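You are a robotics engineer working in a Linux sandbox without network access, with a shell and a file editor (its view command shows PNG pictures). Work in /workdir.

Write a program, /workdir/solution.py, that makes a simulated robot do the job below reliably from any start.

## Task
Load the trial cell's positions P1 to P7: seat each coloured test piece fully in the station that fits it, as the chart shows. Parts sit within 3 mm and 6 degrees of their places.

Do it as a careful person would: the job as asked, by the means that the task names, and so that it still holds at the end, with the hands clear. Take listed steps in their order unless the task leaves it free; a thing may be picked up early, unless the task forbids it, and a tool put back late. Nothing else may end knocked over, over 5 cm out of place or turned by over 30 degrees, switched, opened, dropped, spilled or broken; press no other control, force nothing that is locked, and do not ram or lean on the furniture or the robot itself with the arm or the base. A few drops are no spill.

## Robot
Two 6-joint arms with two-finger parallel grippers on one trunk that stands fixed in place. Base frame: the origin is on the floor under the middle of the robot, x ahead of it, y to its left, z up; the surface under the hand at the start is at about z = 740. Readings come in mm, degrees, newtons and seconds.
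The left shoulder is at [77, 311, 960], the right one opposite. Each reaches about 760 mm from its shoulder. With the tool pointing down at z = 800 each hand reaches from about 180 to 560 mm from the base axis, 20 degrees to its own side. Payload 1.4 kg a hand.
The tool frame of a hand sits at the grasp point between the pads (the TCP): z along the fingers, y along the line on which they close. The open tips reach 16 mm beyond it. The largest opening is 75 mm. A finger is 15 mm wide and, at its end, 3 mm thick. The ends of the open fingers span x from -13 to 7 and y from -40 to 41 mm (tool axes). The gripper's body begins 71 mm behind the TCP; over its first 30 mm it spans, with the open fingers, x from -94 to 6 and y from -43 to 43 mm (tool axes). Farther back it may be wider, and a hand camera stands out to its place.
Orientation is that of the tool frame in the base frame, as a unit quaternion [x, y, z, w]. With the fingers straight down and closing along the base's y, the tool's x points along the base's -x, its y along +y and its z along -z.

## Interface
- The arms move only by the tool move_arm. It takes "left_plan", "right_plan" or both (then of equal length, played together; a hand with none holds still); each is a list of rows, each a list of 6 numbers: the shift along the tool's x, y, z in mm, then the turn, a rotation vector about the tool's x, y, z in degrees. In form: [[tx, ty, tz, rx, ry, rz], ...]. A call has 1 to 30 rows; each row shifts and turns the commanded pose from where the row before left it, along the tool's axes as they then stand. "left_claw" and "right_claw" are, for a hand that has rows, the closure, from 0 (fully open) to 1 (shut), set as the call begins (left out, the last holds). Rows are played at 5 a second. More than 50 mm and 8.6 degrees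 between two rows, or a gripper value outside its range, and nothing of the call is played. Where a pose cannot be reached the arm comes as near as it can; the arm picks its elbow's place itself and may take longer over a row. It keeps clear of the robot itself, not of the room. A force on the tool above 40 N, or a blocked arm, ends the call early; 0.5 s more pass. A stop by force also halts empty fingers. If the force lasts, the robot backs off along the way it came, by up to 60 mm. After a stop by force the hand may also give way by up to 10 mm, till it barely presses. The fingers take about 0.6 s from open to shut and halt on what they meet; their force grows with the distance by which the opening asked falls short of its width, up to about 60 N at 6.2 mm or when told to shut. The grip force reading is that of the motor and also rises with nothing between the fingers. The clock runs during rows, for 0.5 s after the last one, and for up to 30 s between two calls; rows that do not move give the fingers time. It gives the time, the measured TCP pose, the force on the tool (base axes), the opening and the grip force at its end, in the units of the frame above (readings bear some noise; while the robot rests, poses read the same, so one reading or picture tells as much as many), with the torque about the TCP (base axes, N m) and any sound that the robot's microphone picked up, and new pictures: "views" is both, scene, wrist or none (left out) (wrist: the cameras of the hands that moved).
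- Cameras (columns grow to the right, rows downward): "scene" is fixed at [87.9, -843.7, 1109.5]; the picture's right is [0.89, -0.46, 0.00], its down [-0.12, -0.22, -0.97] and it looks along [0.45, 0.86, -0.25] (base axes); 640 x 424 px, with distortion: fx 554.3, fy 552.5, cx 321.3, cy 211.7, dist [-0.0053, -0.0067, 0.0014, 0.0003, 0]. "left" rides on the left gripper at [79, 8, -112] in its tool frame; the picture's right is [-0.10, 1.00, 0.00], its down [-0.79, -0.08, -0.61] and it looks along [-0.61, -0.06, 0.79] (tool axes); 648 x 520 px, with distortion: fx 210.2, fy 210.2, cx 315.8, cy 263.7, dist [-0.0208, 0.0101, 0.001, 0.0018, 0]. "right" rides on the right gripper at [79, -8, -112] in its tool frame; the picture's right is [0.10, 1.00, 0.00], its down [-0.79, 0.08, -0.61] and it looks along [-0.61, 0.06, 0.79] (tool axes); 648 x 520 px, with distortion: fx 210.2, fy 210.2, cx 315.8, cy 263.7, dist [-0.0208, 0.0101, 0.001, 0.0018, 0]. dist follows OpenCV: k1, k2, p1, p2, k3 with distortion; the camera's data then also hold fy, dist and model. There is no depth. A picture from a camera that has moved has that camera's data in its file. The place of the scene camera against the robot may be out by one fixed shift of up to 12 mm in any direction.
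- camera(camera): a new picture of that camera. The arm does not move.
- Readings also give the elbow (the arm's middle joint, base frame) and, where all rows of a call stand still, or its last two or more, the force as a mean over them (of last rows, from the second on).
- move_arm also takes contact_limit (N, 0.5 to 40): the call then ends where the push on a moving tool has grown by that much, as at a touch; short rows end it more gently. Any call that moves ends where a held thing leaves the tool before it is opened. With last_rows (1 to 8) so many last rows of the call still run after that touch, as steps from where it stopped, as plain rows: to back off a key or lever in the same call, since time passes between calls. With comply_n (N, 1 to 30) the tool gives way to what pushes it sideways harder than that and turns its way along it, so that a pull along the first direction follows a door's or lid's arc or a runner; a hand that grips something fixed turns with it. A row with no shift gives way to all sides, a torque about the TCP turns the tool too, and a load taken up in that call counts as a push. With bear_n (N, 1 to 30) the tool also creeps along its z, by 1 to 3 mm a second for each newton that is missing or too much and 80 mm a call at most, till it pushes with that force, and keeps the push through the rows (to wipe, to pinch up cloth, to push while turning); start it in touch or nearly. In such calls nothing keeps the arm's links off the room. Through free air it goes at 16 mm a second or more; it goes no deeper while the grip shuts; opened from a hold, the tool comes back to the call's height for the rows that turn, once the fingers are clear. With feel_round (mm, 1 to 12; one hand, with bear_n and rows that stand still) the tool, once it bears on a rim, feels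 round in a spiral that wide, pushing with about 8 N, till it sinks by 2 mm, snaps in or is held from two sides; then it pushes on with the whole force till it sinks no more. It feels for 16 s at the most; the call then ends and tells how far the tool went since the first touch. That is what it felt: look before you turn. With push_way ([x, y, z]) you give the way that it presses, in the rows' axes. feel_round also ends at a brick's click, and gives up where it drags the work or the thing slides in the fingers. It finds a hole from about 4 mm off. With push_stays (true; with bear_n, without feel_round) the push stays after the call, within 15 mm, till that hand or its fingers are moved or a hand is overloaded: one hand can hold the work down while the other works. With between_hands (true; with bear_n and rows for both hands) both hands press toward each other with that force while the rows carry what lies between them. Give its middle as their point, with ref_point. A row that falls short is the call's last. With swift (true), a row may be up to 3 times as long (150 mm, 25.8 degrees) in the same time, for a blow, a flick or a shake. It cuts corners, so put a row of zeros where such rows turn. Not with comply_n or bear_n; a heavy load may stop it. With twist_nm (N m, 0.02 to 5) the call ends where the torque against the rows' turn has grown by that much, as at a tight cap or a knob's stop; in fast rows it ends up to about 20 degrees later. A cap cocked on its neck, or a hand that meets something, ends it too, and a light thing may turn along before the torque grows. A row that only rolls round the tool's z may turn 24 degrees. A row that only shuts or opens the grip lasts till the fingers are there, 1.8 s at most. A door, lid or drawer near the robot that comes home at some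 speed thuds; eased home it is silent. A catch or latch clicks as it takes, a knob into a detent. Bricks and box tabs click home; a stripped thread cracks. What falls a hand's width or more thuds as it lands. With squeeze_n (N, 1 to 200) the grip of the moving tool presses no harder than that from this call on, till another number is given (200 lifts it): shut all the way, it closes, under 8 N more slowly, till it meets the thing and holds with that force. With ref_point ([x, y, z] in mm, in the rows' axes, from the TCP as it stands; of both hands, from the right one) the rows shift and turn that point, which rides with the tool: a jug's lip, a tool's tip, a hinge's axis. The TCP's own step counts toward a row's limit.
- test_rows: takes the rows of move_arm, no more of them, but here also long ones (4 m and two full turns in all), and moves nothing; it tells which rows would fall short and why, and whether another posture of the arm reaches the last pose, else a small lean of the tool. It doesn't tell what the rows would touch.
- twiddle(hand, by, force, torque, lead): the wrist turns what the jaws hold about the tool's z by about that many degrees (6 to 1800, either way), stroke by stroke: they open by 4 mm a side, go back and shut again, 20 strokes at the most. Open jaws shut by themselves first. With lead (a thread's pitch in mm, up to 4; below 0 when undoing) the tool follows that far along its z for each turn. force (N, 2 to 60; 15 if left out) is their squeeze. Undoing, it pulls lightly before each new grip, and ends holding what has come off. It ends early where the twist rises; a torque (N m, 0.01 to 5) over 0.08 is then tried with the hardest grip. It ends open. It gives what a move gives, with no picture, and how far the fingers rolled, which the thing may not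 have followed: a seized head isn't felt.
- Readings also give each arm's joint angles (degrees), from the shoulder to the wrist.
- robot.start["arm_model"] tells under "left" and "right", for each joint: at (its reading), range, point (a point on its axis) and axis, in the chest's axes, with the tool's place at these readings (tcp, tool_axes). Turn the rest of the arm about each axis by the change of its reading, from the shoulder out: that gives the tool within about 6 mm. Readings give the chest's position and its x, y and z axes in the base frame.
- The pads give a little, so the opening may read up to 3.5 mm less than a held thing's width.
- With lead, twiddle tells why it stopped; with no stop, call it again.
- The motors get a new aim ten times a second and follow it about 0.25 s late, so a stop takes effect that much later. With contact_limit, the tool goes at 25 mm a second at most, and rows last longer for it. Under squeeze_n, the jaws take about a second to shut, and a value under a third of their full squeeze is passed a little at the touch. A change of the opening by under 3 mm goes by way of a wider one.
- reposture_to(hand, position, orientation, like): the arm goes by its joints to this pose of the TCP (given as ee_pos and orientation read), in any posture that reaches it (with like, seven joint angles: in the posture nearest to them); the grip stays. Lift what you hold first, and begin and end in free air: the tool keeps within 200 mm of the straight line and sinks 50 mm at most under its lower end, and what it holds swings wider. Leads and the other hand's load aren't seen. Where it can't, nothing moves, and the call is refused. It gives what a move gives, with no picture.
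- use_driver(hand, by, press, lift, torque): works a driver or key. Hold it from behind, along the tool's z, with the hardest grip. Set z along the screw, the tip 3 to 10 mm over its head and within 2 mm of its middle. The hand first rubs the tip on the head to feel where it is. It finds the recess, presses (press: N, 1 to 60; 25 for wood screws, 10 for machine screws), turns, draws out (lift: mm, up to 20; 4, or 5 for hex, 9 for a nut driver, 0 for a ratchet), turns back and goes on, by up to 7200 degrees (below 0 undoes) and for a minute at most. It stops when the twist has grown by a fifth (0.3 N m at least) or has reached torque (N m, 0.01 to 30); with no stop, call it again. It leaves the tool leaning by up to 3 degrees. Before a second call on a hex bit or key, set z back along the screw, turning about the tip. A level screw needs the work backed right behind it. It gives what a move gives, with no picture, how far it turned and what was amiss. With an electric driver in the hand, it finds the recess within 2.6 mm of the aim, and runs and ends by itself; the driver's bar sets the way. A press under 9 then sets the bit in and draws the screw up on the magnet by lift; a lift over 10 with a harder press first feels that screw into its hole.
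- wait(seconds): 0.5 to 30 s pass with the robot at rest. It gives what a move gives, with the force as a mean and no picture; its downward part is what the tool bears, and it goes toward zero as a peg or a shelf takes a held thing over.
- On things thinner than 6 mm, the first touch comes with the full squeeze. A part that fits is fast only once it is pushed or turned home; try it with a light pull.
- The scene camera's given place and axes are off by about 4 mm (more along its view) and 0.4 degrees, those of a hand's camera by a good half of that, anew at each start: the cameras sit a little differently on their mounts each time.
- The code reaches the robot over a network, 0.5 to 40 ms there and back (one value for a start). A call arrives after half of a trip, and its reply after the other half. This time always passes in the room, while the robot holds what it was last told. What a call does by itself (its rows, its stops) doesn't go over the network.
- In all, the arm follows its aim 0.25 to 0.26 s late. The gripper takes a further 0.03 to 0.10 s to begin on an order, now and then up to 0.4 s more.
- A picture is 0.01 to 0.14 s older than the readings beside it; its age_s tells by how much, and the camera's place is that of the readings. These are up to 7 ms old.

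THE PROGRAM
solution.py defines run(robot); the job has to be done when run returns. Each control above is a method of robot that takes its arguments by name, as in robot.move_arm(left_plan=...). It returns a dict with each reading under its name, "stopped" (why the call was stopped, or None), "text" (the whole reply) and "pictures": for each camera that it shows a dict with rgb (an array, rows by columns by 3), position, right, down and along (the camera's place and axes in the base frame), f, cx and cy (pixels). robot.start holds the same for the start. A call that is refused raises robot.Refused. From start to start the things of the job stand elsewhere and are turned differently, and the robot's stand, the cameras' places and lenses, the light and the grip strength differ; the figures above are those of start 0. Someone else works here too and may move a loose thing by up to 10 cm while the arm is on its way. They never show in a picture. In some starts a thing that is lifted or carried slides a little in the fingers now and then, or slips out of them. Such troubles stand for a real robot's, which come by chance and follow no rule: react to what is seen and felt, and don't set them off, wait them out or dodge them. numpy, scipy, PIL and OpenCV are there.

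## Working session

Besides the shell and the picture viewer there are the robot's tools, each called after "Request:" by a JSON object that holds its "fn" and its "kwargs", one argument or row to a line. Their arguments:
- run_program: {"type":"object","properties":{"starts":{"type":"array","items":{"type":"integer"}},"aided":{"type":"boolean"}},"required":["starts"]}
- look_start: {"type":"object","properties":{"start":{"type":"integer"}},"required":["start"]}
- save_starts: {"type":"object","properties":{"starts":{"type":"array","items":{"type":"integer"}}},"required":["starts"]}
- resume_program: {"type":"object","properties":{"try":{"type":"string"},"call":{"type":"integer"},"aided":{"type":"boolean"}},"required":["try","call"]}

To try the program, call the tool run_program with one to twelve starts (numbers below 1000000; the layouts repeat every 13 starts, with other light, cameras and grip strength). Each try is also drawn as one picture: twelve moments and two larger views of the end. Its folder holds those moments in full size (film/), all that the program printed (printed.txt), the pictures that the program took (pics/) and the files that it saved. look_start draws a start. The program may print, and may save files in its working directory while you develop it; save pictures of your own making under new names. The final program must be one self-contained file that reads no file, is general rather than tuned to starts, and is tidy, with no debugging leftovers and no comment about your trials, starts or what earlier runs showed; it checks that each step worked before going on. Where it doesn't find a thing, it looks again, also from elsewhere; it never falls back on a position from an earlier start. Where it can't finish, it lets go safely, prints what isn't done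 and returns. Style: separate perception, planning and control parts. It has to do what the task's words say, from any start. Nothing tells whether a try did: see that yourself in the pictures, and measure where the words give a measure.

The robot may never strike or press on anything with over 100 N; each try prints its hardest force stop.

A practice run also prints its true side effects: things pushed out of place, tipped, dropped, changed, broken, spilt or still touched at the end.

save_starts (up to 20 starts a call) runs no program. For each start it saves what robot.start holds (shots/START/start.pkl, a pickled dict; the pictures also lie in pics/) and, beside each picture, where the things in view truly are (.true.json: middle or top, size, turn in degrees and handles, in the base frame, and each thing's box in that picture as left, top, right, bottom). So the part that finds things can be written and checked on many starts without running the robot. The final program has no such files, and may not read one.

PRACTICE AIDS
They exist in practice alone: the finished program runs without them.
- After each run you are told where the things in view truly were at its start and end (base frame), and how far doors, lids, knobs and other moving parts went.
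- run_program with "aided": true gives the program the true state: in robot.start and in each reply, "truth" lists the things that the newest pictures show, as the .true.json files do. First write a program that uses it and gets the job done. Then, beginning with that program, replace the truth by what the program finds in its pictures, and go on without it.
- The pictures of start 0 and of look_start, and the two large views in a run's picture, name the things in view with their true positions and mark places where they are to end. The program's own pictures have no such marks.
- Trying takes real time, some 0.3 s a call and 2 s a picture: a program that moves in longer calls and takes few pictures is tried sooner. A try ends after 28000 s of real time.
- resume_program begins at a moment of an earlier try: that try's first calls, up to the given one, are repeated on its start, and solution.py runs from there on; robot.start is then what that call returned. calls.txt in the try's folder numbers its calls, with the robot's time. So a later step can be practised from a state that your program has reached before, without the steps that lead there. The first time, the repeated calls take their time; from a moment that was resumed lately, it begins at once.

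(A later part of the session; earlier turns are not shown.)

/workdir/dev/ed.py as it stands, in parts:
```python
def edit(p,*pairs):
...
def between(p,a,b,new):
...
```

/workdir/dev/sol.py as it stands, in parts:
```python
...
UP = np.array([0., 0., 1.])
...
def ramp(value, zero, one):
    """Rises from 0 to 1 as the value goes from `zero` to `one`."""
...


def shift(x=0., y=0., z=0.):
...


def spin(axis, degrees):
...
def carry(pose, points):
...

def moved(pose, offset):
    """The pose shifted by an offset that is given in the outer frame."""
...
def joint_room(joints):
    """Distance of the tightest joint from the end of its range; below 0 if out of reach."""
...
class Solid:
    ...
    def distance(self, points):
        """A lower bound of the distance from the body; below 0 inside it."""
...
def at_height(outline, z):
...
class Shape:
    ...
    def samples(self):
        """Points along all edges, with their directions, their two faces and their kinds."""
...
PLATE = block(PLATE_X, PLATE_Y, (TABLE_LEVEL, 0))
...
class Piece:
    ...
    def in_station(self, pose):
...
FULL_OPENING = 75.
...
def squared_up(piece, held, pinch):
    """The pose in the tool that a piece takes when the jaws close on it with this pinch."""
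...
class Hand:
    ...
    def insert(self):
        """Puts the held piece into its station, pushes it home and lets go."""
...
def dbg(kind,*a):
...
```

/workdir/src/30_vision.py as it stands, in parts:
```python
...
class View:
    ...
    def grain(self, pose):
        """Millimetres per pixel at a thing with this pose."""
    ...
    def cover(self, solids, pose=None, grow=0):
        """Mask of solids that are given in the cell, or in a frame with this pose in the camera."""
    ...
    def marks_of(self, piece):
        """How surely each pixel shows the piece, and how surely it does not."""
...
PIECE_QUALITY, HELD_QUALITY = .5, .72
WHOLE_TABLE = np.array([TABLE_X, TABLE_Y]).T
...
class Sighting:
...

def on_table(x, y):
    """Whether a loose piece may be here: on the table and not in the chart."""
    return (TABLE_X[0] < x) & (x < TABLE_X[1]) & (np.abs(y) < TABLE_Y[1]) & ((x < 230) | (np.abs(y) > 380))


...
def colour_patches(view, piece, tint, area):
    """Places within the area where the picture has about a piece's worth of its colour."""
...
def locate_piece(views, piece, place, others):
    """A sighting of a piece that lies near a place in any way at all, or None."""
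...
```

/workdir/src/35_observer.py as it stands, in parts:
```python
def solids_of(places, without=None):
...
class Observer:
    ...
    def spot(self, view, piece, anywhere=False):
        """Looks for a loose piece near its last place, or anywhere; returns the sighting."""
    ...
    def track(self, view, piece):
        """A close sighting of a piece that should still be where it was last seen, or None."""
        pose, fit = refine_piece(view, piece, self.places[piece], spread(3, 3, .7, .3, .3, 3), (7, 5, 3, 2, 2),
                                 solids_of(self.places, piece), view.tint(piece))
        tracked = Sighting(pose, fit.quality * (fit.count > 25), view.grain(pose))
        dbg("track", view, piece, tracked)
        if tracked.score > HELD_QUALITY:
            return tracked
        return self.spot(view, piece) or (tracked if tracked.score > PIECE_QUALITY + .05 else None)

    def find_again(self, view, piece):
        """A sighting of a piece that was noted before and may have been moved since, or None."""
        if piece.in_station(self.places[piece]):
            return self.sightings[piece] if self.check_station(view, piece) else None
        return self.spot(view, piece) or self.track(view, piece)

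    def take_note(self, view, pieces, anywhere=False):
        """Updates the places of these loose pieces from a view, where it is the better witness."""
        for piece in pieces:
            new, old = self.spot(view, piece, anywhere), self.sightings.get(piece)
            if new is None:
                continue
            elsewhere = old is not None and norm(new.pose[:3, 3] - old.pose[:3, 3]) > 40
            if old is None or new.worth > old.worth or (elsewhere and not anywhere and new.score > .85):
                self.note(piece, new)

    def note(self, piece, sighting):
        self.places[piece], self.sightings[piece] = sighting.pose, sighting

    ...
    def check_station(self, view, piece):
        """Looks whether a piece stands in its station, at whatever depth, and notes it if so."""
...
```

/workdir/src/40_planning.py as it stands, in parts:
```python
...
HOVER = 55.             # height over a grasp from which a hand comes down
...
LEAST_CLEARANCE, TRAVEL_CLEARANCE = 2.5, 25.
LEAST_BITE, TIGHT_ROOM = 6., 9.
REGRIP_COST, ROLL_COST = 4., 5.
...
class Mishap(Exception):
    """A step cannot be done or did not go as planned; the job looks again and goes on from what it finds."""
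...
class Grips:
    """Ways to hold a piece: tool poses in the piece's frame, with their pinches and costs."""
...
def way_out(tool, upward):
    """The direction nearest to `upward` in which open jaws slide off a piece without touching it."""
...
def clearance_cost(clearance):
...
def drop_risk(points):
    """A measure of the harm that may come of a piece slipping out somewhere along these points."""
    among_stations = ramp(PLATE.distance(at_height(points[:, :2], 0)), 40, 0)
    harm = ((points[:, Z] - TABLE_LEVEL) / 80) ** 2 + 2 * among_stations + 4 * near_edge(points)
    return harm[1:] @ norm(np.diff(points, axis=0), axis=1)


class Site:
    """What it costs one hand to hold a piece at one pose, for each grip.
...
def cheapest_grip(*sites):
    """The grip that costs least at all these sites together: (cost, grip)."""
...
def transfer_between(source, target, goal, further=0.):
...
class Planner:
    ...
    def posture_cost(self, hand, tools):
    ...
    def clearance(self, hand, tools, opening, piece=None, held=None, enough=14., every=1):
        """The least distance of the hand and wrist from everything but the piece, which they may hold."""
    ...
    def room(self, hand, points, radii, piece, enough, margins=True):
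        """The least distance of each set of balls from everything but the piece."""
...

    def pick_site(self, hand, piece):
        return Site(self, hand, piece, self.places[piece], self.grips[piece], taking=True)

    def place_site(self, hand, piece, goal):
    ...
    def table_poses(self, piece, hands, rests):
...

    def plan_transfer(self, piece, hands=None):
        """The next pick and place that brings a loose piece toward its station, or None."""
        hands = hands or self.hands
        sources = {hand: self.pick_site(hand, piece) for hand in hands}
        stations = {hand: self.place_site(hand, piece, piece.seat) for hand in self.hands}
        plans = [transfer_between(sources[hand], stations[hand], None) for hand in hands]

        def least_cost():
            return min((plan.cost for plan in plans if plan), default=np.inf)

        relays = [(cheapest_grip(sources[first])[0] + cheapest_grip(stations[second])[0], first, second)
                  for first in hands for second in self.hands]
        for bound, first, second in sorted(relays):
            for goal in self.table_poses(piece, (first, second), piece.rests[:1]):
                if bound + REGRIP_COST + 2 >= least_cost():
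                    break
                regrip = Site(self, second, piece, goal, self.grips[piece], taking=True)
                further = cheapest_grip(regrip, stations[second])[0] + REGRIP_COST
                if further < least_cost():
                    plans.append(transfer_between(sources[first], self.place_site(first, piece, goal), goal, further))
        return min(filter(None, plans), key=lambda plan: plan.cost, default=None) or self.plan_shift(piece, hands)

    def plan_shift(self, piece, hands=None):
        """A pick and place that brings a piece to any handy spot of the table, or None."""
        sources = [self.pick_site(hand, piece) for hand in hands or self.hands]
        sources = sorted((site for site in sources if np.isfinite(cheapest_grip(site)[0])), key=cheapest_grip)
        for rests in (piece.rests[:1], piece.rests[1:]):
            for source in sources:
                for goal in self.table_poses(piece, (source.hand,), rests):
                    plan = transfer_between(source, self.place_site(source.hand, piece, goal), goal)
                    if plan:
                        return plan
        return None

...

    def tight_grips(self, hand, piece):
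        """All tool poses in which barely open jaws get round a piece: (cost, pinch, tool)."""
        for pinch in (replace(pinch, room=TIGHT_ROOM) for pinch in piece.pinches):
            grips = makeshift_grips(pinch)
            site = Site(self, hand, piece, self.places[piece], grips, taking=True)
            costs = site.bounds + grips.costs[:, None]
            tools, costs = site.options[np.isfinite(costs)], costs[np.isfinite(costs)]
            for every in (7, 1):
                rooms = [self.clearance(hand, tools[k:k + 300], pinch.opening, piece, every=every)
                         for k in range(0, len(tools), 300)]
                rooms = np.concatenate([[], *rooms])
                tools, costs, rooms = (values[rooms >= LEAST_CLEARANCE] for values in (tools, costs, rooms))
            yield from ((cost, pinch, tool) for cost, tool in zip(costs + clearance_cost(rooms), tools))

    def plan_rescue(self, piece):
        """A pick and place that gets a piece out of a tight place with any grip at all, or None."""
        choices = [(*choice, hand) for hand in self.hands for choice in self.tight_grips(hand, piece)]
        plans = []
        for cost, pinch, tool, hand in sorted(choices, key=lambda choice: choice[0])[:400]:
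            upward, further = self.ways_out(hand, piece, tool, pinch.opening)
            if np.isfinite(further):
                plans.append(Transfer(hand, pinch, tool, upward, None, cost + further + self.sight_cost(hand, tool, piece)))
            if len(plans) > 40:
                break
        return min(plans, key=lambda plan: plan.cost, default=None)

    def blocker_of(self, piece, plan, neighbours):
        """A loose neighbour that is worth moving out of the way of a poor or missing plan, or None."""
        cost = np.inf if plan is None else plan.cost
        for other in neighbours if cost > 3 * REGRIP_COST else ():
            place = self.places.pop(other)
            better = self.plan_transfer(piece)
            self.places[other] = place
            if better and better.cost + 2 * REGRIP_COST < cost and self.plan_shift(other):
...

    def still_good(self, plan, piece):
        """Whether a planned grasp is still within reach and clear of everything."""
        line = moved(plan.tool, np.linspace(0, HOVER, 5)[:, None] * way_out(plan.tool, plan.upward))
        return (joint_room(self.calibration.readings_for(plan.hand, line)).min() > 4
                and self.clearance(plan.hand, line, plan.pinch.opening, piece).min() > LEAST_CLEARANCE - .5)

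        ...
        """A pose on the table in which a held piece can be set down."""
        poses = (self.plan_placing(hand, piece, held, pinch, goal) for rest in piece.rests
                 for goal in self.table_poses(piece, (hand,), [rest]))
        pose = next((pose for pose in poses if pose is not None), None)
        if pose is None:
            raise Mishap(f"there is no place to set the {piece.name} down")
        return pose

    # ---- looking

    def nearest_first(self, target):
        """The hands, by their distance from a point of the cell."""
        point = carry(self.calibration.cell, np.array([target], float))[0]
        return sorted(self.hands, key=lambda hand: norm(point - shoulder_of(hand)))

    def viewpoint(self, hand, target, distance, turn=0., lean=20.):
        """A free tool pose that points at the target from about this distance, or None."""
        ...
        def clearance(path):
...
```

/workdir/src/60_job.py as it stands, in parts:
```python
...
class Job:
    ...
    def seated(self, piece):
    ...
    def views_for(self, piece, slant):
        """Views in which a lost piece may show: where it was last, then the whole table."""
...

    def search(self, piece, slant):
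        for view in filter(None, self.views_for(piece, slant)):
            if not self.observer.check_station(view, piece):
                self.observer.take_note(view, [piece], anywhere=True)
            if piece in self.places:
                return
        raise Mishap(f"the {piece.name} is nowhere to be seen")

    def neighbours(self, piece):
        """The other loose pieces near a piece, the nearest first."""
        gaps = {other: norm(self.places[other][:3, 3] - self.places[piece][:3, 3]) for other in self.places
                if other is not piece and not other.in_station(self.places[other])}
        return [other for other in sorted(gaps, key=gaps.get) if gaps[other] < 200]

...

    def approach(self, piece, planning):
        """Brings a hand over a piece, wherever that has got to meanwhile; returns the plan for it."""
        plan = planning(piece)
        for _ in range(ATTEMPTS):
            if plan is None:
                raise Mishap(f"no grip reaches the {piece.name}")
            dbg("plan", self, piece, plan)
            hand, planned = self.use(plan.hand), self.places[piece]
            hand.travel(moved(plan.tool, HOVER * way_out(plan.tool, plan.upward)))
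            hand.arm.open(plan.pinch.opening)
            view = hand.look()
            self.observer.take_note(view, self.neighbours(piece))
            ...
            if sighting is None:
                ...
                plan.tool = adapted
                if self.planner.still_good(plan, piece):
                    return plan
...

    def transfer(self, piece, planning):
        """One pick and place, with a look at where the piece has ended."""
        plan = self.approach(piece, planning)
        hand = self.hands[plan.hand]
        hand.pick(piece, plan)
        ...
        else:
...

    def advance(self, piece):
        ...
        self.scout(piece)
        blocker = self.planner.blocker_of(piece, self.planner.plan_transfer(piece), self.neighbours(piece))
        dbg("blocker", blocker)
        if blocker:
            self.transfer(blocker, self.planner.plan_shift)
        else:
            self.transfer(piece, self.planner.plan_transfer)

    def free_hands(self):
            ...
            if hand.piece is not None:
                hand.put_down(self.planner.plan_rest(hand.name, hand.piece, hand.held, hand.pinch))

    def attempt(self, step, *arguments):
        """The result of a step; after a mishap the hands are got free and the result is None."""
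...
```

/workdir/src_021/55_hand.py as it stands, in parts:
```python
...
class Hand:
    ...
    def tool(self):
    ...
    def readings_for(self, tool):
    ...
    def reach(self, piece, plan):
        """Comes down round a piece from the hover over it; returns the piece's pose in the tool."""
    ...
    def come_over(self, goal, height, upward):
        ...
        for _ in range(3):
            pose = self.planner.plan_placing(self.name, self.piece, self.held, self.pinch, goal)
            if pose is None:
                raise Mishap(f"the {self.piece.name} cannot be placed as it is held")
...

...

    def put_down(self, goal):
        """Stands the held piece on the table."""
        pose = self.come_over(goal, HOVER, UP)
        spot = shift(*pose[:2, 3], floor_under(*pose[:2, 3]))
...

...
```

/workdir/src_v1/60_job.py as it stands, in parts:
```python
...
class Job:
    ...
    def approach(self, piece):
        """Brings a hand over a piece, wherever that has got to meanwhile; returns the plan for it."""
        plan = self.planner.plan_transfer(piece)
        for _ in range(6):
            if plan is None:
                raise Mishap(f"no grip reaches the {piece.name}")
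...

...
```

```bash
cd /workdir && cat dev/hooks.py dev/build.py dev/sm.py dev/pl.py dev/a32.py dev/a29.py dev/ed.py
```

```text
import os,pickle,time,atexit,traceback
cv2.setNumThreads(1)
np.set_printoptions(precision=1,suppress=True,linewidth=170)
_S=dict(t=0,n=0,log=[],views=0,robot=None)
def _out(*a):
    with open('log.txt','a') as f: print(f"{_S['t']:6.1f}",*a,file=f)
def _rec(*a):
    with open('rec.pkl','ab') as f: pickle.dump((_S['t'],)+a,f)
def _crop(view,piece,pose,tag):
    """pose: piece in cell"""
    uv=view.project(pose[None,:3,3])[0];r=int(np.clip(55*view.focal[0]/max(norm(pose[:3,3]-view.pose[:3,3]),60),25,90))
    k=300/(2*r);M=np.array([[k,0,150-k*uv[0]],[0,k,150-k*uv[1]]])
    im=cv2.warpAffine(view.image,M,(300,300),flags=cv2.INTER_CUBIC).clip(0,255);im=(255*(im/255)**.7).astype(np.uint8)
    for shape,P,col in((CELL,EYE,(0,255,255)),(piece.shape,pose,(0,255,0) if piece.hue!=135 else (255,0,0))):
        pts=shape.edges_seen_from((inv(P)@view.pose)[:3,3])[0];loc=carry(inv(view.pose)@P,pts);ok=view.shows(loc)
        for s in list(view.robot)+([x.placed(inv(view.pose)@pose) for x in piece.shape.solids] if shape is CELL else []): ok&=~s.hides(np.zeros(3),loc)
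        for p in view.pixels(loc[ok])*k+M[:,2]:
            if np.abs(p).max()<400: cv2.circle(im,tuple((p*8).astype(int)),4,col,-1,cv2.LINE_AA,3)
    cv2.putText(im,f"{_S['views']} {tag}",(3,14),0,.45,(255,255,0));os.makedirs('dbg',exist_ok=True)
    _S['n']+=1;cv2.imwrite(f"dbg/{_S['n']:03d}_v{_S['views']}_{tag.split()[0]}_{piece.name.split()[-1]}.jpg",im[...,::-1])
def _truth(piece):
    for t in _S.get('truth') or []:
        if t['name'].split()[-1]==piece.name.split()[-1]: return f"T{t['centre']} y{t['yaw']} t{t['tilt']}"
    return ''
def dbg(kind,*a):
    if kind=='start':
        r=_S['robot']=a[0]
        if 'truth' in r.start:
            cam=r.camera
            def camera(**k):
                rep=cam(**k);_S['truth']=rep.get('truth');return rep
            try: r.camera=camera
            except Exception as e: _out('nohook',e)
        return
    if _S['robot'] is None: return
    if kind=='sent':
        arm=a[0];_S['t']=arm.reply['t']
        _rec('sent',arm.hand,arm.joints,arm.command,arm.reply[arm.hand+'_wrist_force'],arm.reply[arm.hand+'_moment'],arm.weight,arm.opening)
        if arm.reply['stopped']: _out('STOP',arm.reply['text'][:400])
    elif kind=='anchor':
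        if a[0].reply.get('stopped'): _out('NOTE anchor stopped',a[0].reply['stopped'])
    elif kind=='mount': _out('mount',vector_of(a[0].change),round(a[0].quality,2))
    elif kind=='view':
        ob,hand,view,fit,exp,pic=a;_S['views']+=1;arm=ob.arms[hand]
        _out(f"v{_S['views']} {hand[0]} q{fit.quality:.2f} n{fit.count}",vector_of(fit.change),'' if view.registered else 'UNREG')
        _rec('view',_S['views'],hand,{**{k:v for k,v in pic.items() if k!='rgb'},'png':cv2.imencode('.png',pic['rgb'])[1]},ob.whites[hand],exp@inv(fit.change) if view.registered else exp,fit.information,view.registered,ob.mounts[hand],arm.joints,arm.command,arm.opening,{p.name:v for p,v in ob.places.items()},ob.calibration.values)
    elif kind=='spot':
        view,piece,s=a
        if s is not None and s.grain<1.1: _crop(view,piece,s.pose,f'spot {s.score:.2f}');_out('  spot',piece.name,f'{s.score:.2f}',vector_of(s.pose));_rec('spot',_S['views'],piece.name,s.pose,s.score)
    elif kind=='track':
        view,piece,s=a;_crop(view,piece,s.pose,f'track {s.score:.2f}');_out('  track',piece.name,f'{s.score:.2f}',vector_of(s.pose),_truth(piece));_rec('track',_S['views'],piece.name,s.pose,s.score)
    elif kind=='held':
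        ob,view,hand,piece,g,fit,slid=a;g=held=g.pose;q=fit.quality;change=fit.change;P=view.pose@inv(ob.mounts[hand])@held
        _crop(view,piece,P,f'held {q:.2f}');_out(f'  held q{q:.2f} chg',vector_of(change),'SLID' if slid else '',P[:3,3],_truth(piece));_rec('held',_S['views'],piece.name,held,g,q,slid,_S.get('truth'))
    elif kind=='station':
        view,piece,s=a;pose,q=(s.pose,s.score) if s else (piece.seat,0);_crop(view,piece,pose,f'station {q:.2f}');_out('  STATION',piece.name,f'q{q:.2f} g{view.grain(pose):.1f}',piece.off_seat(pose),_truth(piece));_rec('station',_S['views'],piece.name,pose,q)
    elif kind=='follow':
        arm,aim,ways=a;_rec('follow',arm.hand,aim,ways,arm.joints,arm.command,arm.weight,arm.gripped)
    elif kind=='shake':
        arm,q,st,f=a;_rec('shake',arm.hand,q,st,f,arm.joints,arm.command,arm.weight,arm.droop.copy())
    elif kind=='tap':
        arm,ch,tp,bf=a;_rec('tap',arm.hand,ch,tp,bf,arm.joints,arm.command)
    elif kind=='swing':
        arm,an,bf=a;_rec('swing',arm.hand,an,bf,arm.joints,arm.command,arm.weight)
    elif kind=='pick': _out('  pick',a[0].name,f'h{a[1]:.0f}',a[2])
    elif kind=='gripped':
        hand,piece,plan,before=a;_out('GRIP',piece.name,hand.arm.opening,'want',plan.pinch.width,'at',before[:3,3]);_rec('gripped',piece.name,before,hand.arm.opening)
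    elif kind in('line_up','inside','lowered','pressed'): _out(' ',kind,a[1],'F',a[0].arm.reply[a[0].name+'_wrist_force']);_rec(kind,a[0].piece.name,a[1])
    elif kind=='blocker':
        if a[0]: _out('NOTE blocker',a[0].name)
    elif kind=='plan':
        job,piece,plan=a;_out('PLAN',piece.name,plan.hand,f'lean {np.degrees(np.arccos(-plan.tool[2,2])):.0f} w{plan.pinch.width:.0f} c{plan.cost:.1f}',plan.tool[:3,3],'->',None if plan.goal is None else plan.goal[:3,3])
    elif kind=='surveyed':
        j=a[0];c=j.observer.calibration;_out('cell',c.values[:6],'L',c.values[6:15],'R',c.values[21:30])
        for p,s in j.observer.sightings.items(): _out('  ',p.name,(c.cell@s.pose)[:3,3],f'{s.score:.2f} {s.grain:.1f}')
    else: _out(kind,*a)

_DROP=None
if _DROP:
    _follow=Arm.follow;_tj=Hand.travel_to_joints;_S['dropped']={}
    def _travel(self,joints,margin=TRAVEL_CLEARANCE):
        p=self.piece
        if p is not None and _S['dropped'].get(p,0)<_DROP.get('each',1) and np.abs(joints-self.arm.joints).max()>10:
            self.trim=np.zeros(6);self.arm.anchor()
            path=self.planner.carrying_route(self.name,self.arm.joints,joints,self.arm.opening,p,self.held)
            path=resampled(path,norm(np.diff(self.calibration.tool(self.name,path)[:,:3,3],axis=0),axis=1),np.linspace(0,1,100))
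            M=(self.calibration.tool(self.name,path)@self.held)[:,:3,3]
            over=np.flatnonzero(PLATE.distance(at_height(M[:,:2],0))<10);over=over[over>2]
            if len(over):
                k=int(np.random.default_rng().choice(over));_S['dropped'][p]=_S['dropped'].get(p,0)+1
                self.arm.follow(path[:k+1],.4);g=self.arm.gripped
                _out('NOTE inject drop',p.name,(self.tool@self.held)[:3,3])
                self.arm.open(g+4);self.arm.send([STILL]*3);self.arm.gripped=g;self.arm.grip()
        return _tj(self,joints,margin)
    Hand.travel_to_joints=_travel
    _load=Job.load
    def _ld(self,piece,slant):
        if slant==0: _load(self,piece,slant)
    Job.load=_ld
    _vf=Job.views_for
    def _views(self,piece,slant):
        for n,v in enumerate(_vf(self,piece,slant)):
            _out('  truth',piece.name,_truth(piece));_rec('truth',piece.name,_S.get('truth'))
            yield v
            if n>=_DROP.get('views',99): return
    Job.views_for=_views
    SEARCH_SLANTS=(0,)
"""python3 dev/build.py [final] : src/*.py -> solution.py (dev: with hooks) and dev/sol.py"""
import glob,sys,re
src=''.join(open(f).read() for f in sorted(glob.glob('/workdir/src/*.py')))
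dev=src+'\n\n'+open('/workdir/dev/hooks.py').read()
open('/workdir/dev/sol.py','w').write(dev)
if 'final' in sys.argv: open('/workdir/solution.py','w').write(''.join(l for l in src.splitlines(True) if not l.strip().startswith('dbg(')))
elif 'dev' in sys.argv: open('/workdir/solution.py','w').write(dev.replace('_DROP=None','_DROP='+(sys.argv[2] if len(sys.argv)>2 else 'None')))
"""condensed log: python3 dev/sm.py 014 [start]"""
import sys,glob,re,numpy as np
def nums(l): return [float(x) for x in re.search(r'\[([^\]]*)\]',l).group(1).replace(',',' ').split()]
for d in sorted(glob.glob(f'/workdir/runs/{sys.argv[1]}_start{sys.argv[2] if len(sys.argv)>2 else "*"}')):
    print('==',d.split('/')[-1]);cur=''
    for l in open(d+'/log.txt'):
        w=l.split()
        if len(w)<2: continue
        k=w[1]
        if k=='PLAN':
            if cur: print(cur)
            cur=f"{float(w[0]):4.0f} {w[3]} {w[4][0]} l{w[6]} {w[7]} {w[8]}"+('' if l.strip().endswith('None') else ' RELAY')+' '
        elif k=='pick': cur+='p' if 'h0' in l else 'h'
        elif k=='GRIP': cur+=f' G{w[4]} '
        elif k=='held':
            if 'SLID' in l: cur+='[slid %s]'%' '.join('%.0f'%x for x in nums(l))
            elif float(w[2][1:])<.6: cur+='?'
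        elif k=='line_up': cur+='u'
        elif k=='lowered': cur+=' L%.0f'%nums(l)[2]
        elif k=='pressed': cur+=' %.0f'%nums(l)[2]
        elif k=='inside': cur+=' in(%.1f %.1f %.1f) '%tuple(nums(l)[:3])
        elif k=='STATION': cur+=(f' S{w[3][:2]}{w[4][2:]}(%.1f'%nums(l)[2]+(' r%.0f %s)'%(nums(l)[3],w[-1][:5]) if 'shaft' in l else ')')) if w[4]!='q0.00' else ' S-'
        elif k in('MISHAP','STOP','NOTE'): cur+=f'\n   !!{l.strip()[:150]}\n     '
        elif 'UNREG' in l: cur+='~'
    print(cur);print(open(d+'/printed.txt').read()[-300:] if glob.glob(d+'/printed.txt') else 'running')
import sys,json,glob; sys.path.insert(0,'/workdir/dev')
from truth import *
def setup(k):
    C=true_cell(k);cal=Calibration();cal.restart(C);cal.values[3:6]=vector_of(C)[3:]
    th={}
    for f in glob.glob(f'/workdir/shots/{k}/pics/*.true.json'):
        for t in json.load(open(f))['things']: th[t['name'].split()[-1]]=t
    places={}
    for p in PIECES:
        t=th.get(p.name.split()[-1])
        if t: places[p]=inv(C)@shift(*t['centre'])@spin(Z,t['yaw'])
    return Planner(cal,places),places
"""locate on recorded views: run piece x y views.."""
import sys,time; sys.path.insert(0,'/workdir/dev')
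from vw import *
from truth import true_cell,start_of,entry
np.set_printoptions(precision=1,suppress=True,linewidth=200)
def crop(v,p,P):
    im=draw(v,[(p.shape,P,(0,255,0) if p.hue!=135 else (255,0,0))],3);uv=(v.project(P[None,:3,3])[0]*3).astype(int)
    return cv2.getRectSubPix(im,(220,220),tuple(map(float,uv)))
def test(run,k,place,ns,V={}):
    if run not in V: V[run]=views(run)
    D=[V[run][n] for n in ns];vs=[make(d) for d in D];p=PIECES[k];t=time.time();got=[]
    sol.dbg=lambda kind,*a: got.extend(a[4]) if kind=='located' else None
    s=locate_piece(vs,p,np.array([*place,0.]),solids_of(D[-1]['places'],p))
    print(run,p.name,ns,s and (s.pose[:3,3],s.pose[2,:3],round(s.score,2)),' '.join('%.2f/%.1f'%x for x in sorted(got,key=lambda x:.05*x[1]-x[0])[:9]),f'{time.time()-t:.0f}s',flush=True)
    P=s.pose if s else shift(*place,10)
    return np.hstack([crop(v,p,P) for v in vs]+[np.zeros((220,220,3),np.uint8)]*(3-len(vs)))
if __name__=='__main__':
    ims=[test(*a) for a in eval(sys.argv[1])]
    if len(ims)%2: ims.append(ims[0]*0)
    cv2.imwrite('/workdir/v/g.png',np.vstack([np.hstack(ims[i:i+2]) for i in range(0,len(ims),2)])[...,::-1])
"""rescue planning on synthetic rests: a29.py first last"""
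import sys,time,pickle; sys.path.insert(0,'/workdir/dev')
from pl import *
np.set_printoptions(precision=1,suppress=True,linewidth=200)
R=pickle.load(open('/workdir/dev/rests1.pkl','rb'));PL={}
for n in range(int(sys.argv[1]),int(sys.argv[2])):
    k,P=R[n];p=PIECES[k]
    if PLATE.distance(at_height(P[None,:2,3],0))[0]>40: continue
    lay=(n//10+n)%13
    if lay not in PL: PL[lay]=setup(lay)
    pl,places=PL[lay];places.clear();places.update({q:q.seat for q in PIECES[:k]});places[p]=P
    t=time.time();c0=min(cheapest_grip(pl.pick_site(h,p))[0] for h in SIDES);t0=time.time()-t
    t=time.time();plan=pl.plan_rescue(p);t=time.time()-t
    print(n,'L',lay,p.name.split()[1],P[:3,3].round(),P[2,:3],f'regular {c0:.0f} ({t0:.0f}s) rescue',plan and f'{plan.hand} c{plan.cost:.0f} w{plan.pinch.width:.0f} lean{np.degrees(np.arccos(-plan.tool[2,2])):.0f} up{plan.upward[2]:.1f}',f'{t:.0f}s',flush=True)
def edit(p,*pairs):
    p='/workdir/'+p;s=open(p).read()
    for a,b in pairs:
        assert s.count(a)==1,(p,a,s.count(a))
        s=s.replace(a,b)
    open(p,'w').write(s)
def between(p,a,b,new):
    p='/workdir/'+p;s=open(p).read();i=s.index(a);j=s.index(b,i) if b else len(s)
    open(p,'w').write(s[:i]+new+s[j:])
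```

```bash
cd /workdir && cp -r src src_022pre && cat > /tmp/e1.py <<'EOF'
import sys; sys.path.insert(0,'/workdir/dev')
from ed import *
edit('src/30_vision.py',
('''def on_table(x, y):''','''def off_plate(points):
    """How far points lie beside the plate; 0 over it."""
    return PLATE.distance(points * [1, 1, 0])


def on_table(x, y):'''))
edit('src/35_observer.py',
('''        tracked = Sighting(pose, fit.quality * (fit.count > 25), view.grain(pose))
        dbg("track", view, piece, tracked)
        if tracked.score > HELD_QUALITY:
            return tracked
''','''        tracked = Sighting(pose, fit.quality * (fit.count > 25), view.grain(pose), self.lies_flat(piece))
        dbg("track", view, piece, tracked)
        if tracked.score > (HELD_QUALITY if tracked.flat else PIECE_QUALITY):
            return tracked
'''),
('''        return self.spot(view, piece) or self.track(view, piece)

''','''        return (self.lies_flat(piece) and self.spot(view, piece)) or self.track(view, piece)

    def lies_flat(self, piece):
        return piece not in self.sightings or self.sightings[piece].flat

    def glimpses(self, view, piece):
        """Places where a view shows something of a piece's colour, the likeliest first."""
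        marks = view.marks_of(piece)[0] * ~view.cover(solids_of(self.places, piece), grow=2)
        places = colour_patches(view, piece, marks, WHOLE_TABLE)
        if piece.hue is None:
            places = [place for place in places if view.grain(shift(*place)) < 2]
        dbg("glimpses", piece.name, places)
        return sorted(places, key=lambda place: norm(place - self.hints.get(piece, place)))

    def locate(self, views, piece, place):
        """Notes a piece that these views show near a place, in whatever way it lies."""
        sighting = locate_piece(views, piece, place, solids_of(self.places, piece))
        if sighting:
            self.note(piece, sighting)

'''),
('''        for piece in pieces:
            new, old''','''        for piece in filter(self.lies_flat, pieces):
            new, old'''))
between('src/60_job.py','    def search(self, piece, slant):','    def neighbours','''    def plainly_seen(self, piece):
        """Whether a piece is known to be home, or to lie on the open table with nothing to lean on."""
        return self.seated(piece) or (piece in self.places and off_plate(self.places[piece][:3, 3]) > 45)

    def examine(self, piece, place):
        """Looks at a place from three sides, as a piece may lie there in any way."""
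        views = []
        for turn, lean in ((0, 0), (50, 25), (-50, 25)):
            view = self.attempt(self.look_near, (*place[:2], 10), 110, turn, lean)
            if view:
                views.append(view)
                self.observer.look_for(view, piece)
            if self.plainly_seen(piece):
                return
        self.observer.locate(views, piece, place)

    def search(self, piece, slant):
        examined = []
        for view in filter(None, self.views_for(piece, slant)):
            self.observer.look_for(view, piece)
            for place in [self.places[piece][:3, 3]] if piece in self.places else self.observer.glimpses(view, piece):
                if not self.plainly_seen(piece) and all(norm(place - other) > 40 for other in examined):
                    examined.append(place)
                    self.examine(piece, place)
                if piece in self.places:
                    return
        raise Mishap(f"the {piece.name} is nowhere to be seen")

''')
edit('src/35_observer.py',
('''    def note(self, piece, sighting):''','''    def look_for(self, view, piece):
        """Notes a piece if a view shows it in its station or anywhere else."""
        if not self.check_station(view, piece):
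            self.take_note(view, [piece], anywhere=True)

    def note(self, piece, sighting):'''))
edit('src/40_planning.py',
('ramp(PLATE.distance(at_height(points[:, :2], 0)), 40, 0)','ramp(off_plate(points), 40, 0)'))
EOF
python3 /tmp/e1.py; grep -n "shaft" runs/021_start12/log.txt | tail -30 | cut -c1-200; python3 dev/sm.py 021 12 | head -70 | cut -c1-220
```

```text
409: 759.0 MISHAP there is no place to set the orange shaft down
410: 759.0 MISHAP there is no place to set the orange shaft down
413: 759.0 MISHAP there is no place to set the orange shaft down
414: 759.0 MISHAP there is no place to set the orange shaft down
415: 759.0 MISHAP there is no place to set the orange shaft down
416: 759.0 MISHAP there is no place to set the orange shaft down
419: 759.0 MISHAP there is no place to set the orange shaft down
420: 759.0 MISHAP there is no place to set the orange shaft down
421: 759.0 MISHAP there is no place to set the orange shaft down
422: 759.0 MISHAP there is no place to set the orange shaft down
425: 759.0 MISHAP there is no place to set the orange shaft down
426: 759.0 MISHAP there is no place to set the orange shaft down
427: 759.0 MISHAP there is no place to set the orange shaft down
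428: 759.0 MISHAP there is no place to set the orange shaft down
431: 759.0 MISHAP there is no place to set the orange shaft down
432: 759.0 MISHAP there is no place to set the orange shaft down
433: 759.0 MISHAP there is no place to set the orange shaft down
434: 759.0 MISHAP there is no place to set the orange shaft down
437: 759.0 MISHAP there is no place to set the orange shaft down
438: 759.0 MISHAP there is no place to set the orange shaft down
439: 759.0 MISHAP there is no place to set the orange shaft down
440: 759.0 MISHAP there is no place to set the orange shaft down
443: 759.0 MISHAP there is no place to set the orange shaft down
444: 759.0 MISHAP there is no place to set the orange shaft down
445: 759.0 MISHAP there is no place to set the orange shaft down
446: 759.0 MISHAP there is no place to set the orange shaft down
448: 759.0 MISHAP there is no place to set the orange shaft down
449: 759.0 MISHAP there is no place to set the orange shaft down
450: 759.0 MISHAP there is no place to set the orange shaft down
451: 759.0 MISHAP there is no place to set the orange shaft down
== 021_start12
  66 slug l l10 w34 c0.0 hp G32.4 uu L-2 7 1 in(-0.7 0.3 0.5)  Ssl.86(-0.5)
 126 block r l65 w28 c6.2 hpp G27.6 
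   !!174.7 NOTE inject drop blue block [ 44.6  84.  133.6]
     
   !!178.1 MISHAP the right hand has lost its piece
      S-
   !!201.6 MISHAP no grip reaches the blue block
     
   !!211.5 MISHAP no grip reaches the blue block
     
   !!220.0 MISHAP no grip reaches the blue block
     
   !!228.4 MISHAP no grip reaches the blue block
     
   !!237.1 MISHAP no grip reaches the blue block
     
   !!246.0 MISHAP no grip reaches the blue block
     
   !!256.4 MISHAP no grip reaches the blue block
     
   !!264.8 MISHAP no grip reaches the blue block
     
   !!273.2 MISHAP no grip reaches the blue block
     
   !!281.9 MISHAP no grip reaches the blue block
     
   !!290.6 MISHAP no grip reaches the blue block
     
 295 bush r l40 w34 c0.9 hp G33.0 
   !!337.9 NOTE inject drop green bush [-32.3  17.5 106.9]
     
   !!341.6 MISHAP the right hand has lost its piece
      S-
 358 bush l l35 w34 c6.4 hppp G32.9 uu L-1 22 13 3 -1 in(0.6 -0.2 -0.4)  Sbu.93(-0.0)
 472 plug l l15 w26 c0.1 hpp G25.4 
   !!500.6 NOTE inject drop yellow plug [ 37.8  12.9 135.3]
     
   !!503.6 MISHAP the left hand has lost its piece
      S- S-
   !!513.2 MISHAP no grip reaches the yellow plug
     
   !!517.9 MISHAP no grip reaches the yellow plug
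     
   !!517.9 MISHAP no grip reaches the yellow plug
     
   !!517.9 MISHAP no grip reaches the yellow plug
     
   !!517.9 MISHAP no grip reaches the yellow plug
     
   !!517.9 MISHAP no grip reaches the yellow plug
     
   !!517.9 MISHAP no grip reaches the yellow plug
     
   !!517.9 MISHAP no grip reaches the yellow plug
     
   !!517.9 MISHAP no grip reaches the yellow plug
     
   !!517.9 MISHAP no grip reaches the yellow plug
     
   !!517.9 MISHAP no grip reaches the yellow plug
     
 518 shaft l l25 w30 c4.3 ~~h~p G29.5 ~
   !!580.1 NOTE inject drop orange shaft [-14.5 -47.   91.5]
     
   !!583.1 MISHAP the left hand has lost its piece
      S- Ssh.86(6.5 r2 t44)
 614 shaft l l25 w30 c2.1  Ssh.79(8.3 r4 t44)h
   !!629.9 MISHAP the orange shaft is no longer where it was
     
```

```bash
cd /workdir && python3 dev/sm.py 021 12 | sed -n 70,100p | cut -c1-250; sed -n 370,410p runs/021_start12/log.txt | cut -c1-200
```

```text
     
 640 shaft r l16 w30 c17.7 
   !!660.8 MISHAP the orange shaft is not where it was
      Ssh.69(9.9 r5 t44)
 684 shaft l l22 w30 c2.2  Ssh.74(8.7 r4 t44)
   !!696.1 MISHAP the orange shaft is no longer where it was
     
 700 shaft l l26 w30 c2.1  Ssh.80(8.5 r4 t44)
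   !!710.7 MISHAP the orange shaft is no longer where it was
     
 714 shaft l l24 w30 c2.1  Ssh.81(8.2 r3 t44)hp G29.1 [slid -3 -0 -2 0 14 0]
   !!734.0 MISHAP the orange shaft cannot be placed as it is held
     
   !!738.0 MISHAP there is no place to set the orange shaft down
     
   !!742.7 MISHAP there is no place to set the orange shaft down
     
   !!742.7 MISHAP there is no place to set the orange shaft down
     
   !!742.7 MISHAP there is no place to set the orange shaft down
     
   !!742.7 MISHAP a hand still holds a piece
     
   !!742.7 MISHAP there is no place to set the orange shaft down
     
   !!742.7 MISHAP there is no place to set the orange shaft down
     
   !!742.7 MISHAP there is no place to set the orange shaft down
     
   !!742.7 MISHAP there is no place to set the orange shaft down
      S-
 759.0 MISHAP a hand still holds a piece
 759.0 MISHAP there is no place to set the orange shaft down
 759.0 MISHAP there is no place to set the orange shaft down
 759.0 MISHAP there is no place to set the orange shaft down
 759.0 MISHAP there is no place to set the orange shaft down
 759.0 PLAN white link right lean 10 w24 c4.0 [ -62.4 -265.    12.3] -> None
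 759.0 MISHAP a hand still holds a piece
 759.0 MISHAP there is no place to set the orange shaft down
 759.0 MISHAP there is no place to set the orange shaft down
 759.0 MISHAP there is no place to set the orange shaft down
 759.0 MISHAP there is no place to set the orange shaft down
 759.0 PLAN white link right lean 10 w24 c4.0 [ -62.4 -265.    12.3] -> None
 759.0 MISHAP a hand still holds a piece
 759.0 MISHAP there is no place to set the orange shaft down
 759.0 MISHAP there is no place to set the orange shaft down
 759.0 MISHAP there is no place to set the orange shaft down
 759.0 MISHAP there is no place to set the orange shaft down
 759.0 PLAN white link right lean 10 w24 c4.0 [ -62.4 -265.    12.3] -> None
 759.0 MISHAP a hand still holds a piece
 759.0 MISHAP there is no place to set the orange shaft down
 759.0 MISHAP there is no place to set the orange shaft down
 759.0 MISHAP there is no place to set the orange shaft down
 759.0 MISHAP there is no place to set the orange shaft down
 759.0 PLAN white link right lean 10 w24 c4.0 [ -62.4 -265.    12.3] -> None
 759.0 MISHAP a hand still holds a piece
 759.0 MISHAP there is no place to set the orange shaft down
 759.0 MISHAP there is no place to set the orange shaft down
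 759.0 MISHAP there is no place to set the orange shaft down
 759.0 MISHAP there is no place to set the orange shaft down
 759.0 PLAN white link right lean 10 w24 c4.0 [ -62.4 -265.    12.3] -> None
 759.0 MISHAP a hand still holds a piece
 759.0 MISHAP there is no place to set the orange shaft down
 759.0 MISHAP there is no place to set the orange shaft down
 759.0 MISHAP there is no place to set the orange shaft down
 759.0 MISHAP there is no place to set the orange shaft down
 759.0 PLAN white link right lean 10 w24 c4.0 [ -62.4 -265.    12.3] -> None
 759.0 MISHAP a hand still holds a piece
 759.0 MISHAP there is no place to set the orange shaft down
 759.0 MISHAP there is no place to set the orange shaft down
 759.0 MISHAP there is no place to set the orange shaft down
 759.0 MISHAP there is no place to set the orange shaft down
```

```bash
cd /workdir && cat > /tmp/e2.py <<'EOF'
import sys; sys.path.insert(0,'/workdir/dev')
from ed import *
edit('src/40_planning.py',
('''        return min(filter(None, plans), key=lambda plan: plan.cost, default=None) or self.plan_shift(piece, hands)
''','''        return min(filter(None, plans), key=lambda plan: plan.cost, default=None) or self.plan_shift(piece)
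'''),
('''    def plan_transfer(self, piece, hands=None):
        """The next pick and place that brings a loose piece toward its station, or None."""
        hands = hands or self.hands
''','''    def plan_transfer(self, piece):
        """The next pick and place that brings a loose piece toward its station, or None."""
        hands = self.hands if self.lifts_freely(piece) else []
'''))
between('src/40_planning.py','    def plan_shift(self','    def tight_grips','''    def plan_shift(self, piece):
        """A pick and place that brings a piece to any handy spot of the table, or None."""
        sources = [self.pick_site(hand, piece) for hand in self.hands if self.lifts_freely(piece)]
        sources = sorted((site for site in sources if np.isfinite(cheapest_grip(site)[0])), key=cheapest_grip)
        for source in sources:
            for goal in self.table_poses(piece, (source.hand,), piece.rests[:1]):
                plan = transfer_between(source, self.place_site(source.hand, piece, goal), goal)
                if plan:
                    return plan
        return self.plan_rescue(piece)

    def piece_room(self, piece, offsets):
        """How far a piece stays from the things round it when it is shifted by these offsets."""
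        skin = carry(self.places[piece], piece.shape.samples[0][::3])
        return self.room(self.hands[0], skin + offsets[..., None, :], np.zeros(len(skin)), piece, 5., margins=False)

    def lifts_freely(self, piece):
        """Whether nothing hangs over a piece."""
        rooms = self.piece_room(piece, np.arange(0, 100, 8.)[:, None] * UP)
        return piece.in_station(self.places[piece]) or rooms.min() > min(rooms[0], 0) - 1.5

    def ways_out(self, hand, piece, tool, opening):
        """The best direction in which to bring a piece out of a tight place with this grip, and its cost."""
        ways = carry(tool @ spin(Y, np.arange(-90, 91, 15)), -UP[None])[:, 0] - tool[:3, 3]
        ways = ways[ways[:, Z] > .1]
        steps = np.array([[5, 0], [12, 0], [22, 0], [36, 0], [HOVER, 0], [HOVER, 30], [HOVER, 60]])
        offsets = steps[:, :1, None] * ways + steps[:, 1:, None] * UP
        tools, free = moved(tool, offsets), self.piece_room(piece, offsets)
        costs = clearance_cost(self.clearance(hand, tools, opening, piece)) + self.posture_cost(hand, tools)
        costs = (costs + np.where(free < -1.5, np.inf, (5 - free) / 2)).max(0) + 2 * (1 - ways[:, Z])
        return ways[costs.argmin()], costs.min()

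''')
edit('src/40_planning.py',
('''            if len(plans) > 40:
                break
        return min(plans, key=lambda plan: plan.cost, default=None)
''','''            if len(plans) > 40:
                break
        if not plans:
            return None
        plan = min(plans, key=lambda plan: plan.cost)
        spare = self.grasp_room(plan, piece) - TIGHT_ROOM / 2
        plan.pinch = replace(plan.pinch, room=min(TIGHT_ROOM + max(spare, 0), FULL_OPENING - plan.pinch.width))
        held = squared_up(piece, inv(plan.tool) @ self.places[piece], plan.pinch)
        plan.goal = self.plan_rest(plan.hand, piece, held, plan.pinch)
        return None if plan.goal is None else plan
'''))
between('src/40_planning.py','    def still_good','    # ---- looking','''    def grasp_room(self, plan, piece):
        """The hand's least clearance on its way down to a grasp; below 0 if that is out of reach."""
        line = moved(plan.tool, np.linspace(0, HOVER, 5)[:, None] * way_out(plan.tool, plan.upward))
        reached = joint_room(self.calibration.readings_for(plan.hand, line)).min() > 4
        return self.clearance(plan.hand, line, plan.pinch.opening, piece).min() if reached else -np.inf

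    def plan_placing(self, hand, piece, held, pinch, goal):
        """Of the poses that are as good as the goal, the best for the piece as it is held, and its cost."""
        site = Site(self, hand, piece, goal, Grips(inv(held)[None], np.array([pinch]), np.zeros(1)), taking=False)
        cost, grip = cheapest_grip(site)
        return site.tools[grip] @ held if np.isfinite(cost) else None, cost

    def plan_rest(self, hand, piece, held, pinch):
        """A pose on the table, or else just over it, where a held piece can be left and taken again; or None."""
        stations = [self.place_site(name, piece, piece.seat) for name in self.hands]
        least = min(cheapest_grip(station)[0] for station in stations)
        best, best_cost = None, np.inf
        for height in (0, 6, 14, 25):
            for goal in self.table_poses(piece, (hand,), piece.rests):
                pose, cost = self.plan_placing(hand, piece, held, pinch, moved(goal, height * UP))
                cost += height + REGRIP_COST * (goal[Z, Z] < .9)
                if cost + least + 2 < best_cost:
                    cost += min(8 * REGRIP_COST, *(cheapest_grip(self.pick_site(station.hand, piece, goal), station)[0]
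                                                   for station in stations))
                    best, best_cost = (pose, cost) if cost < best_cost else (best, best_cost)
            if best is not None:
                return best
        return None

''')
edit('src/40_planning.py',
('''    def pick_site(self, hand, piece):
        return Site(self, hand, piece, self.places[piece], self.grips[piece], taking=True)
''','''    def pick_site(self, hand, piece, pose=None):
        return Site(self, hand, piece, self.places[piece] if pose is None else pose, self.grips[piece], taking=True)
'''),
('''                regrip = Site(self, second, piece, goal, self.grips[piece], taking=True)
                further = cheapest_grip(regrip, stations[second])[0] + REGRIP_COST
''','''                further = cheapest_grip(self.pick_site(second, piece, goal), stations[second])[0] + REGRIP_COST
'''))
edit('src/55_hand.py',
('pose = self.planner.plan_placing(self.name, self.piece, self.held, self.pinch, goal)\n','pose = self.planner.plan_placing(self.name, self.piece, self.held, self.pinch, goal)[0]\n'),
('''    def put_down(self, goal):
        """Stands the held piece on the table."""
''','''    def put_down(self, goal=None):
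        """Stands the held piece on the table, at the goal if one is given."""
        goal = self.planner.plan_rest(self.name, self.piece, self.held, self.pinch) if goal is None else goal
        if goal is None:
            raise Mishap(f"there is no place to set the {self.piece.name} down")
'''))
edit('src/60_job.py',
('hand.put_down(self.planner.plan_rest(hand.name, hand.piece, hand.held, hand.pinch))','hand.put_down()'),
('if self.planner.still_good(plan, piece):','if self.planner.grasp_room(plan, piece) > LEAST_CLEARANCE - 1.5:'),
('''    def approach(self, piece, planning):
        """Brings a hand over a piece, wherever that has got to meanwhile; returns the plan for it."""
        plan = planning(piece)
''','''    def approach(self, piece, planning, plan):
        """Brings a hand over a piece, wherever that has got to meanwhile; returns the plan for it."""
'''),
('''                raise Mishap(f"no grip reaches the {piece.name}")
''','''                raise OutOfReach(f"no grip reaches the {piece.name}")
'''),
('''    def transfer(self, piece, planning):
        """One pick and place, with a look at where the piece has ended."""
        plan = self.approach(piece, planning)
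''','''    def transfer(self, piece, planning, plan):
        """One pick and place, with a look at where the piece has ended."""
        plan = self.approach(piece, planning, plan)
'''),
('''        blocker = self.planner.blocker_of(piece, self.planner.plan_transfer(piece), self.neighbours(piece))
''','''        plan = self.planner.plan_transfer(piece)
        blocker = self.planner.blocker_of(piece, plan, self.neighbours(piece))
'''),
('self.transfer(blocker, self.planner.plan_shift)','self.transfer(blocker, self.planner.plan_shift, self.planner.plan_shift(blocker))'),
('self.transfer(piece, self.planner.plan_transfer)','self.transfer(piece, self.planner.plan_transfer, plan)'))
EOF
python3 /tmp/e2.py
```

```text
(no output)
```

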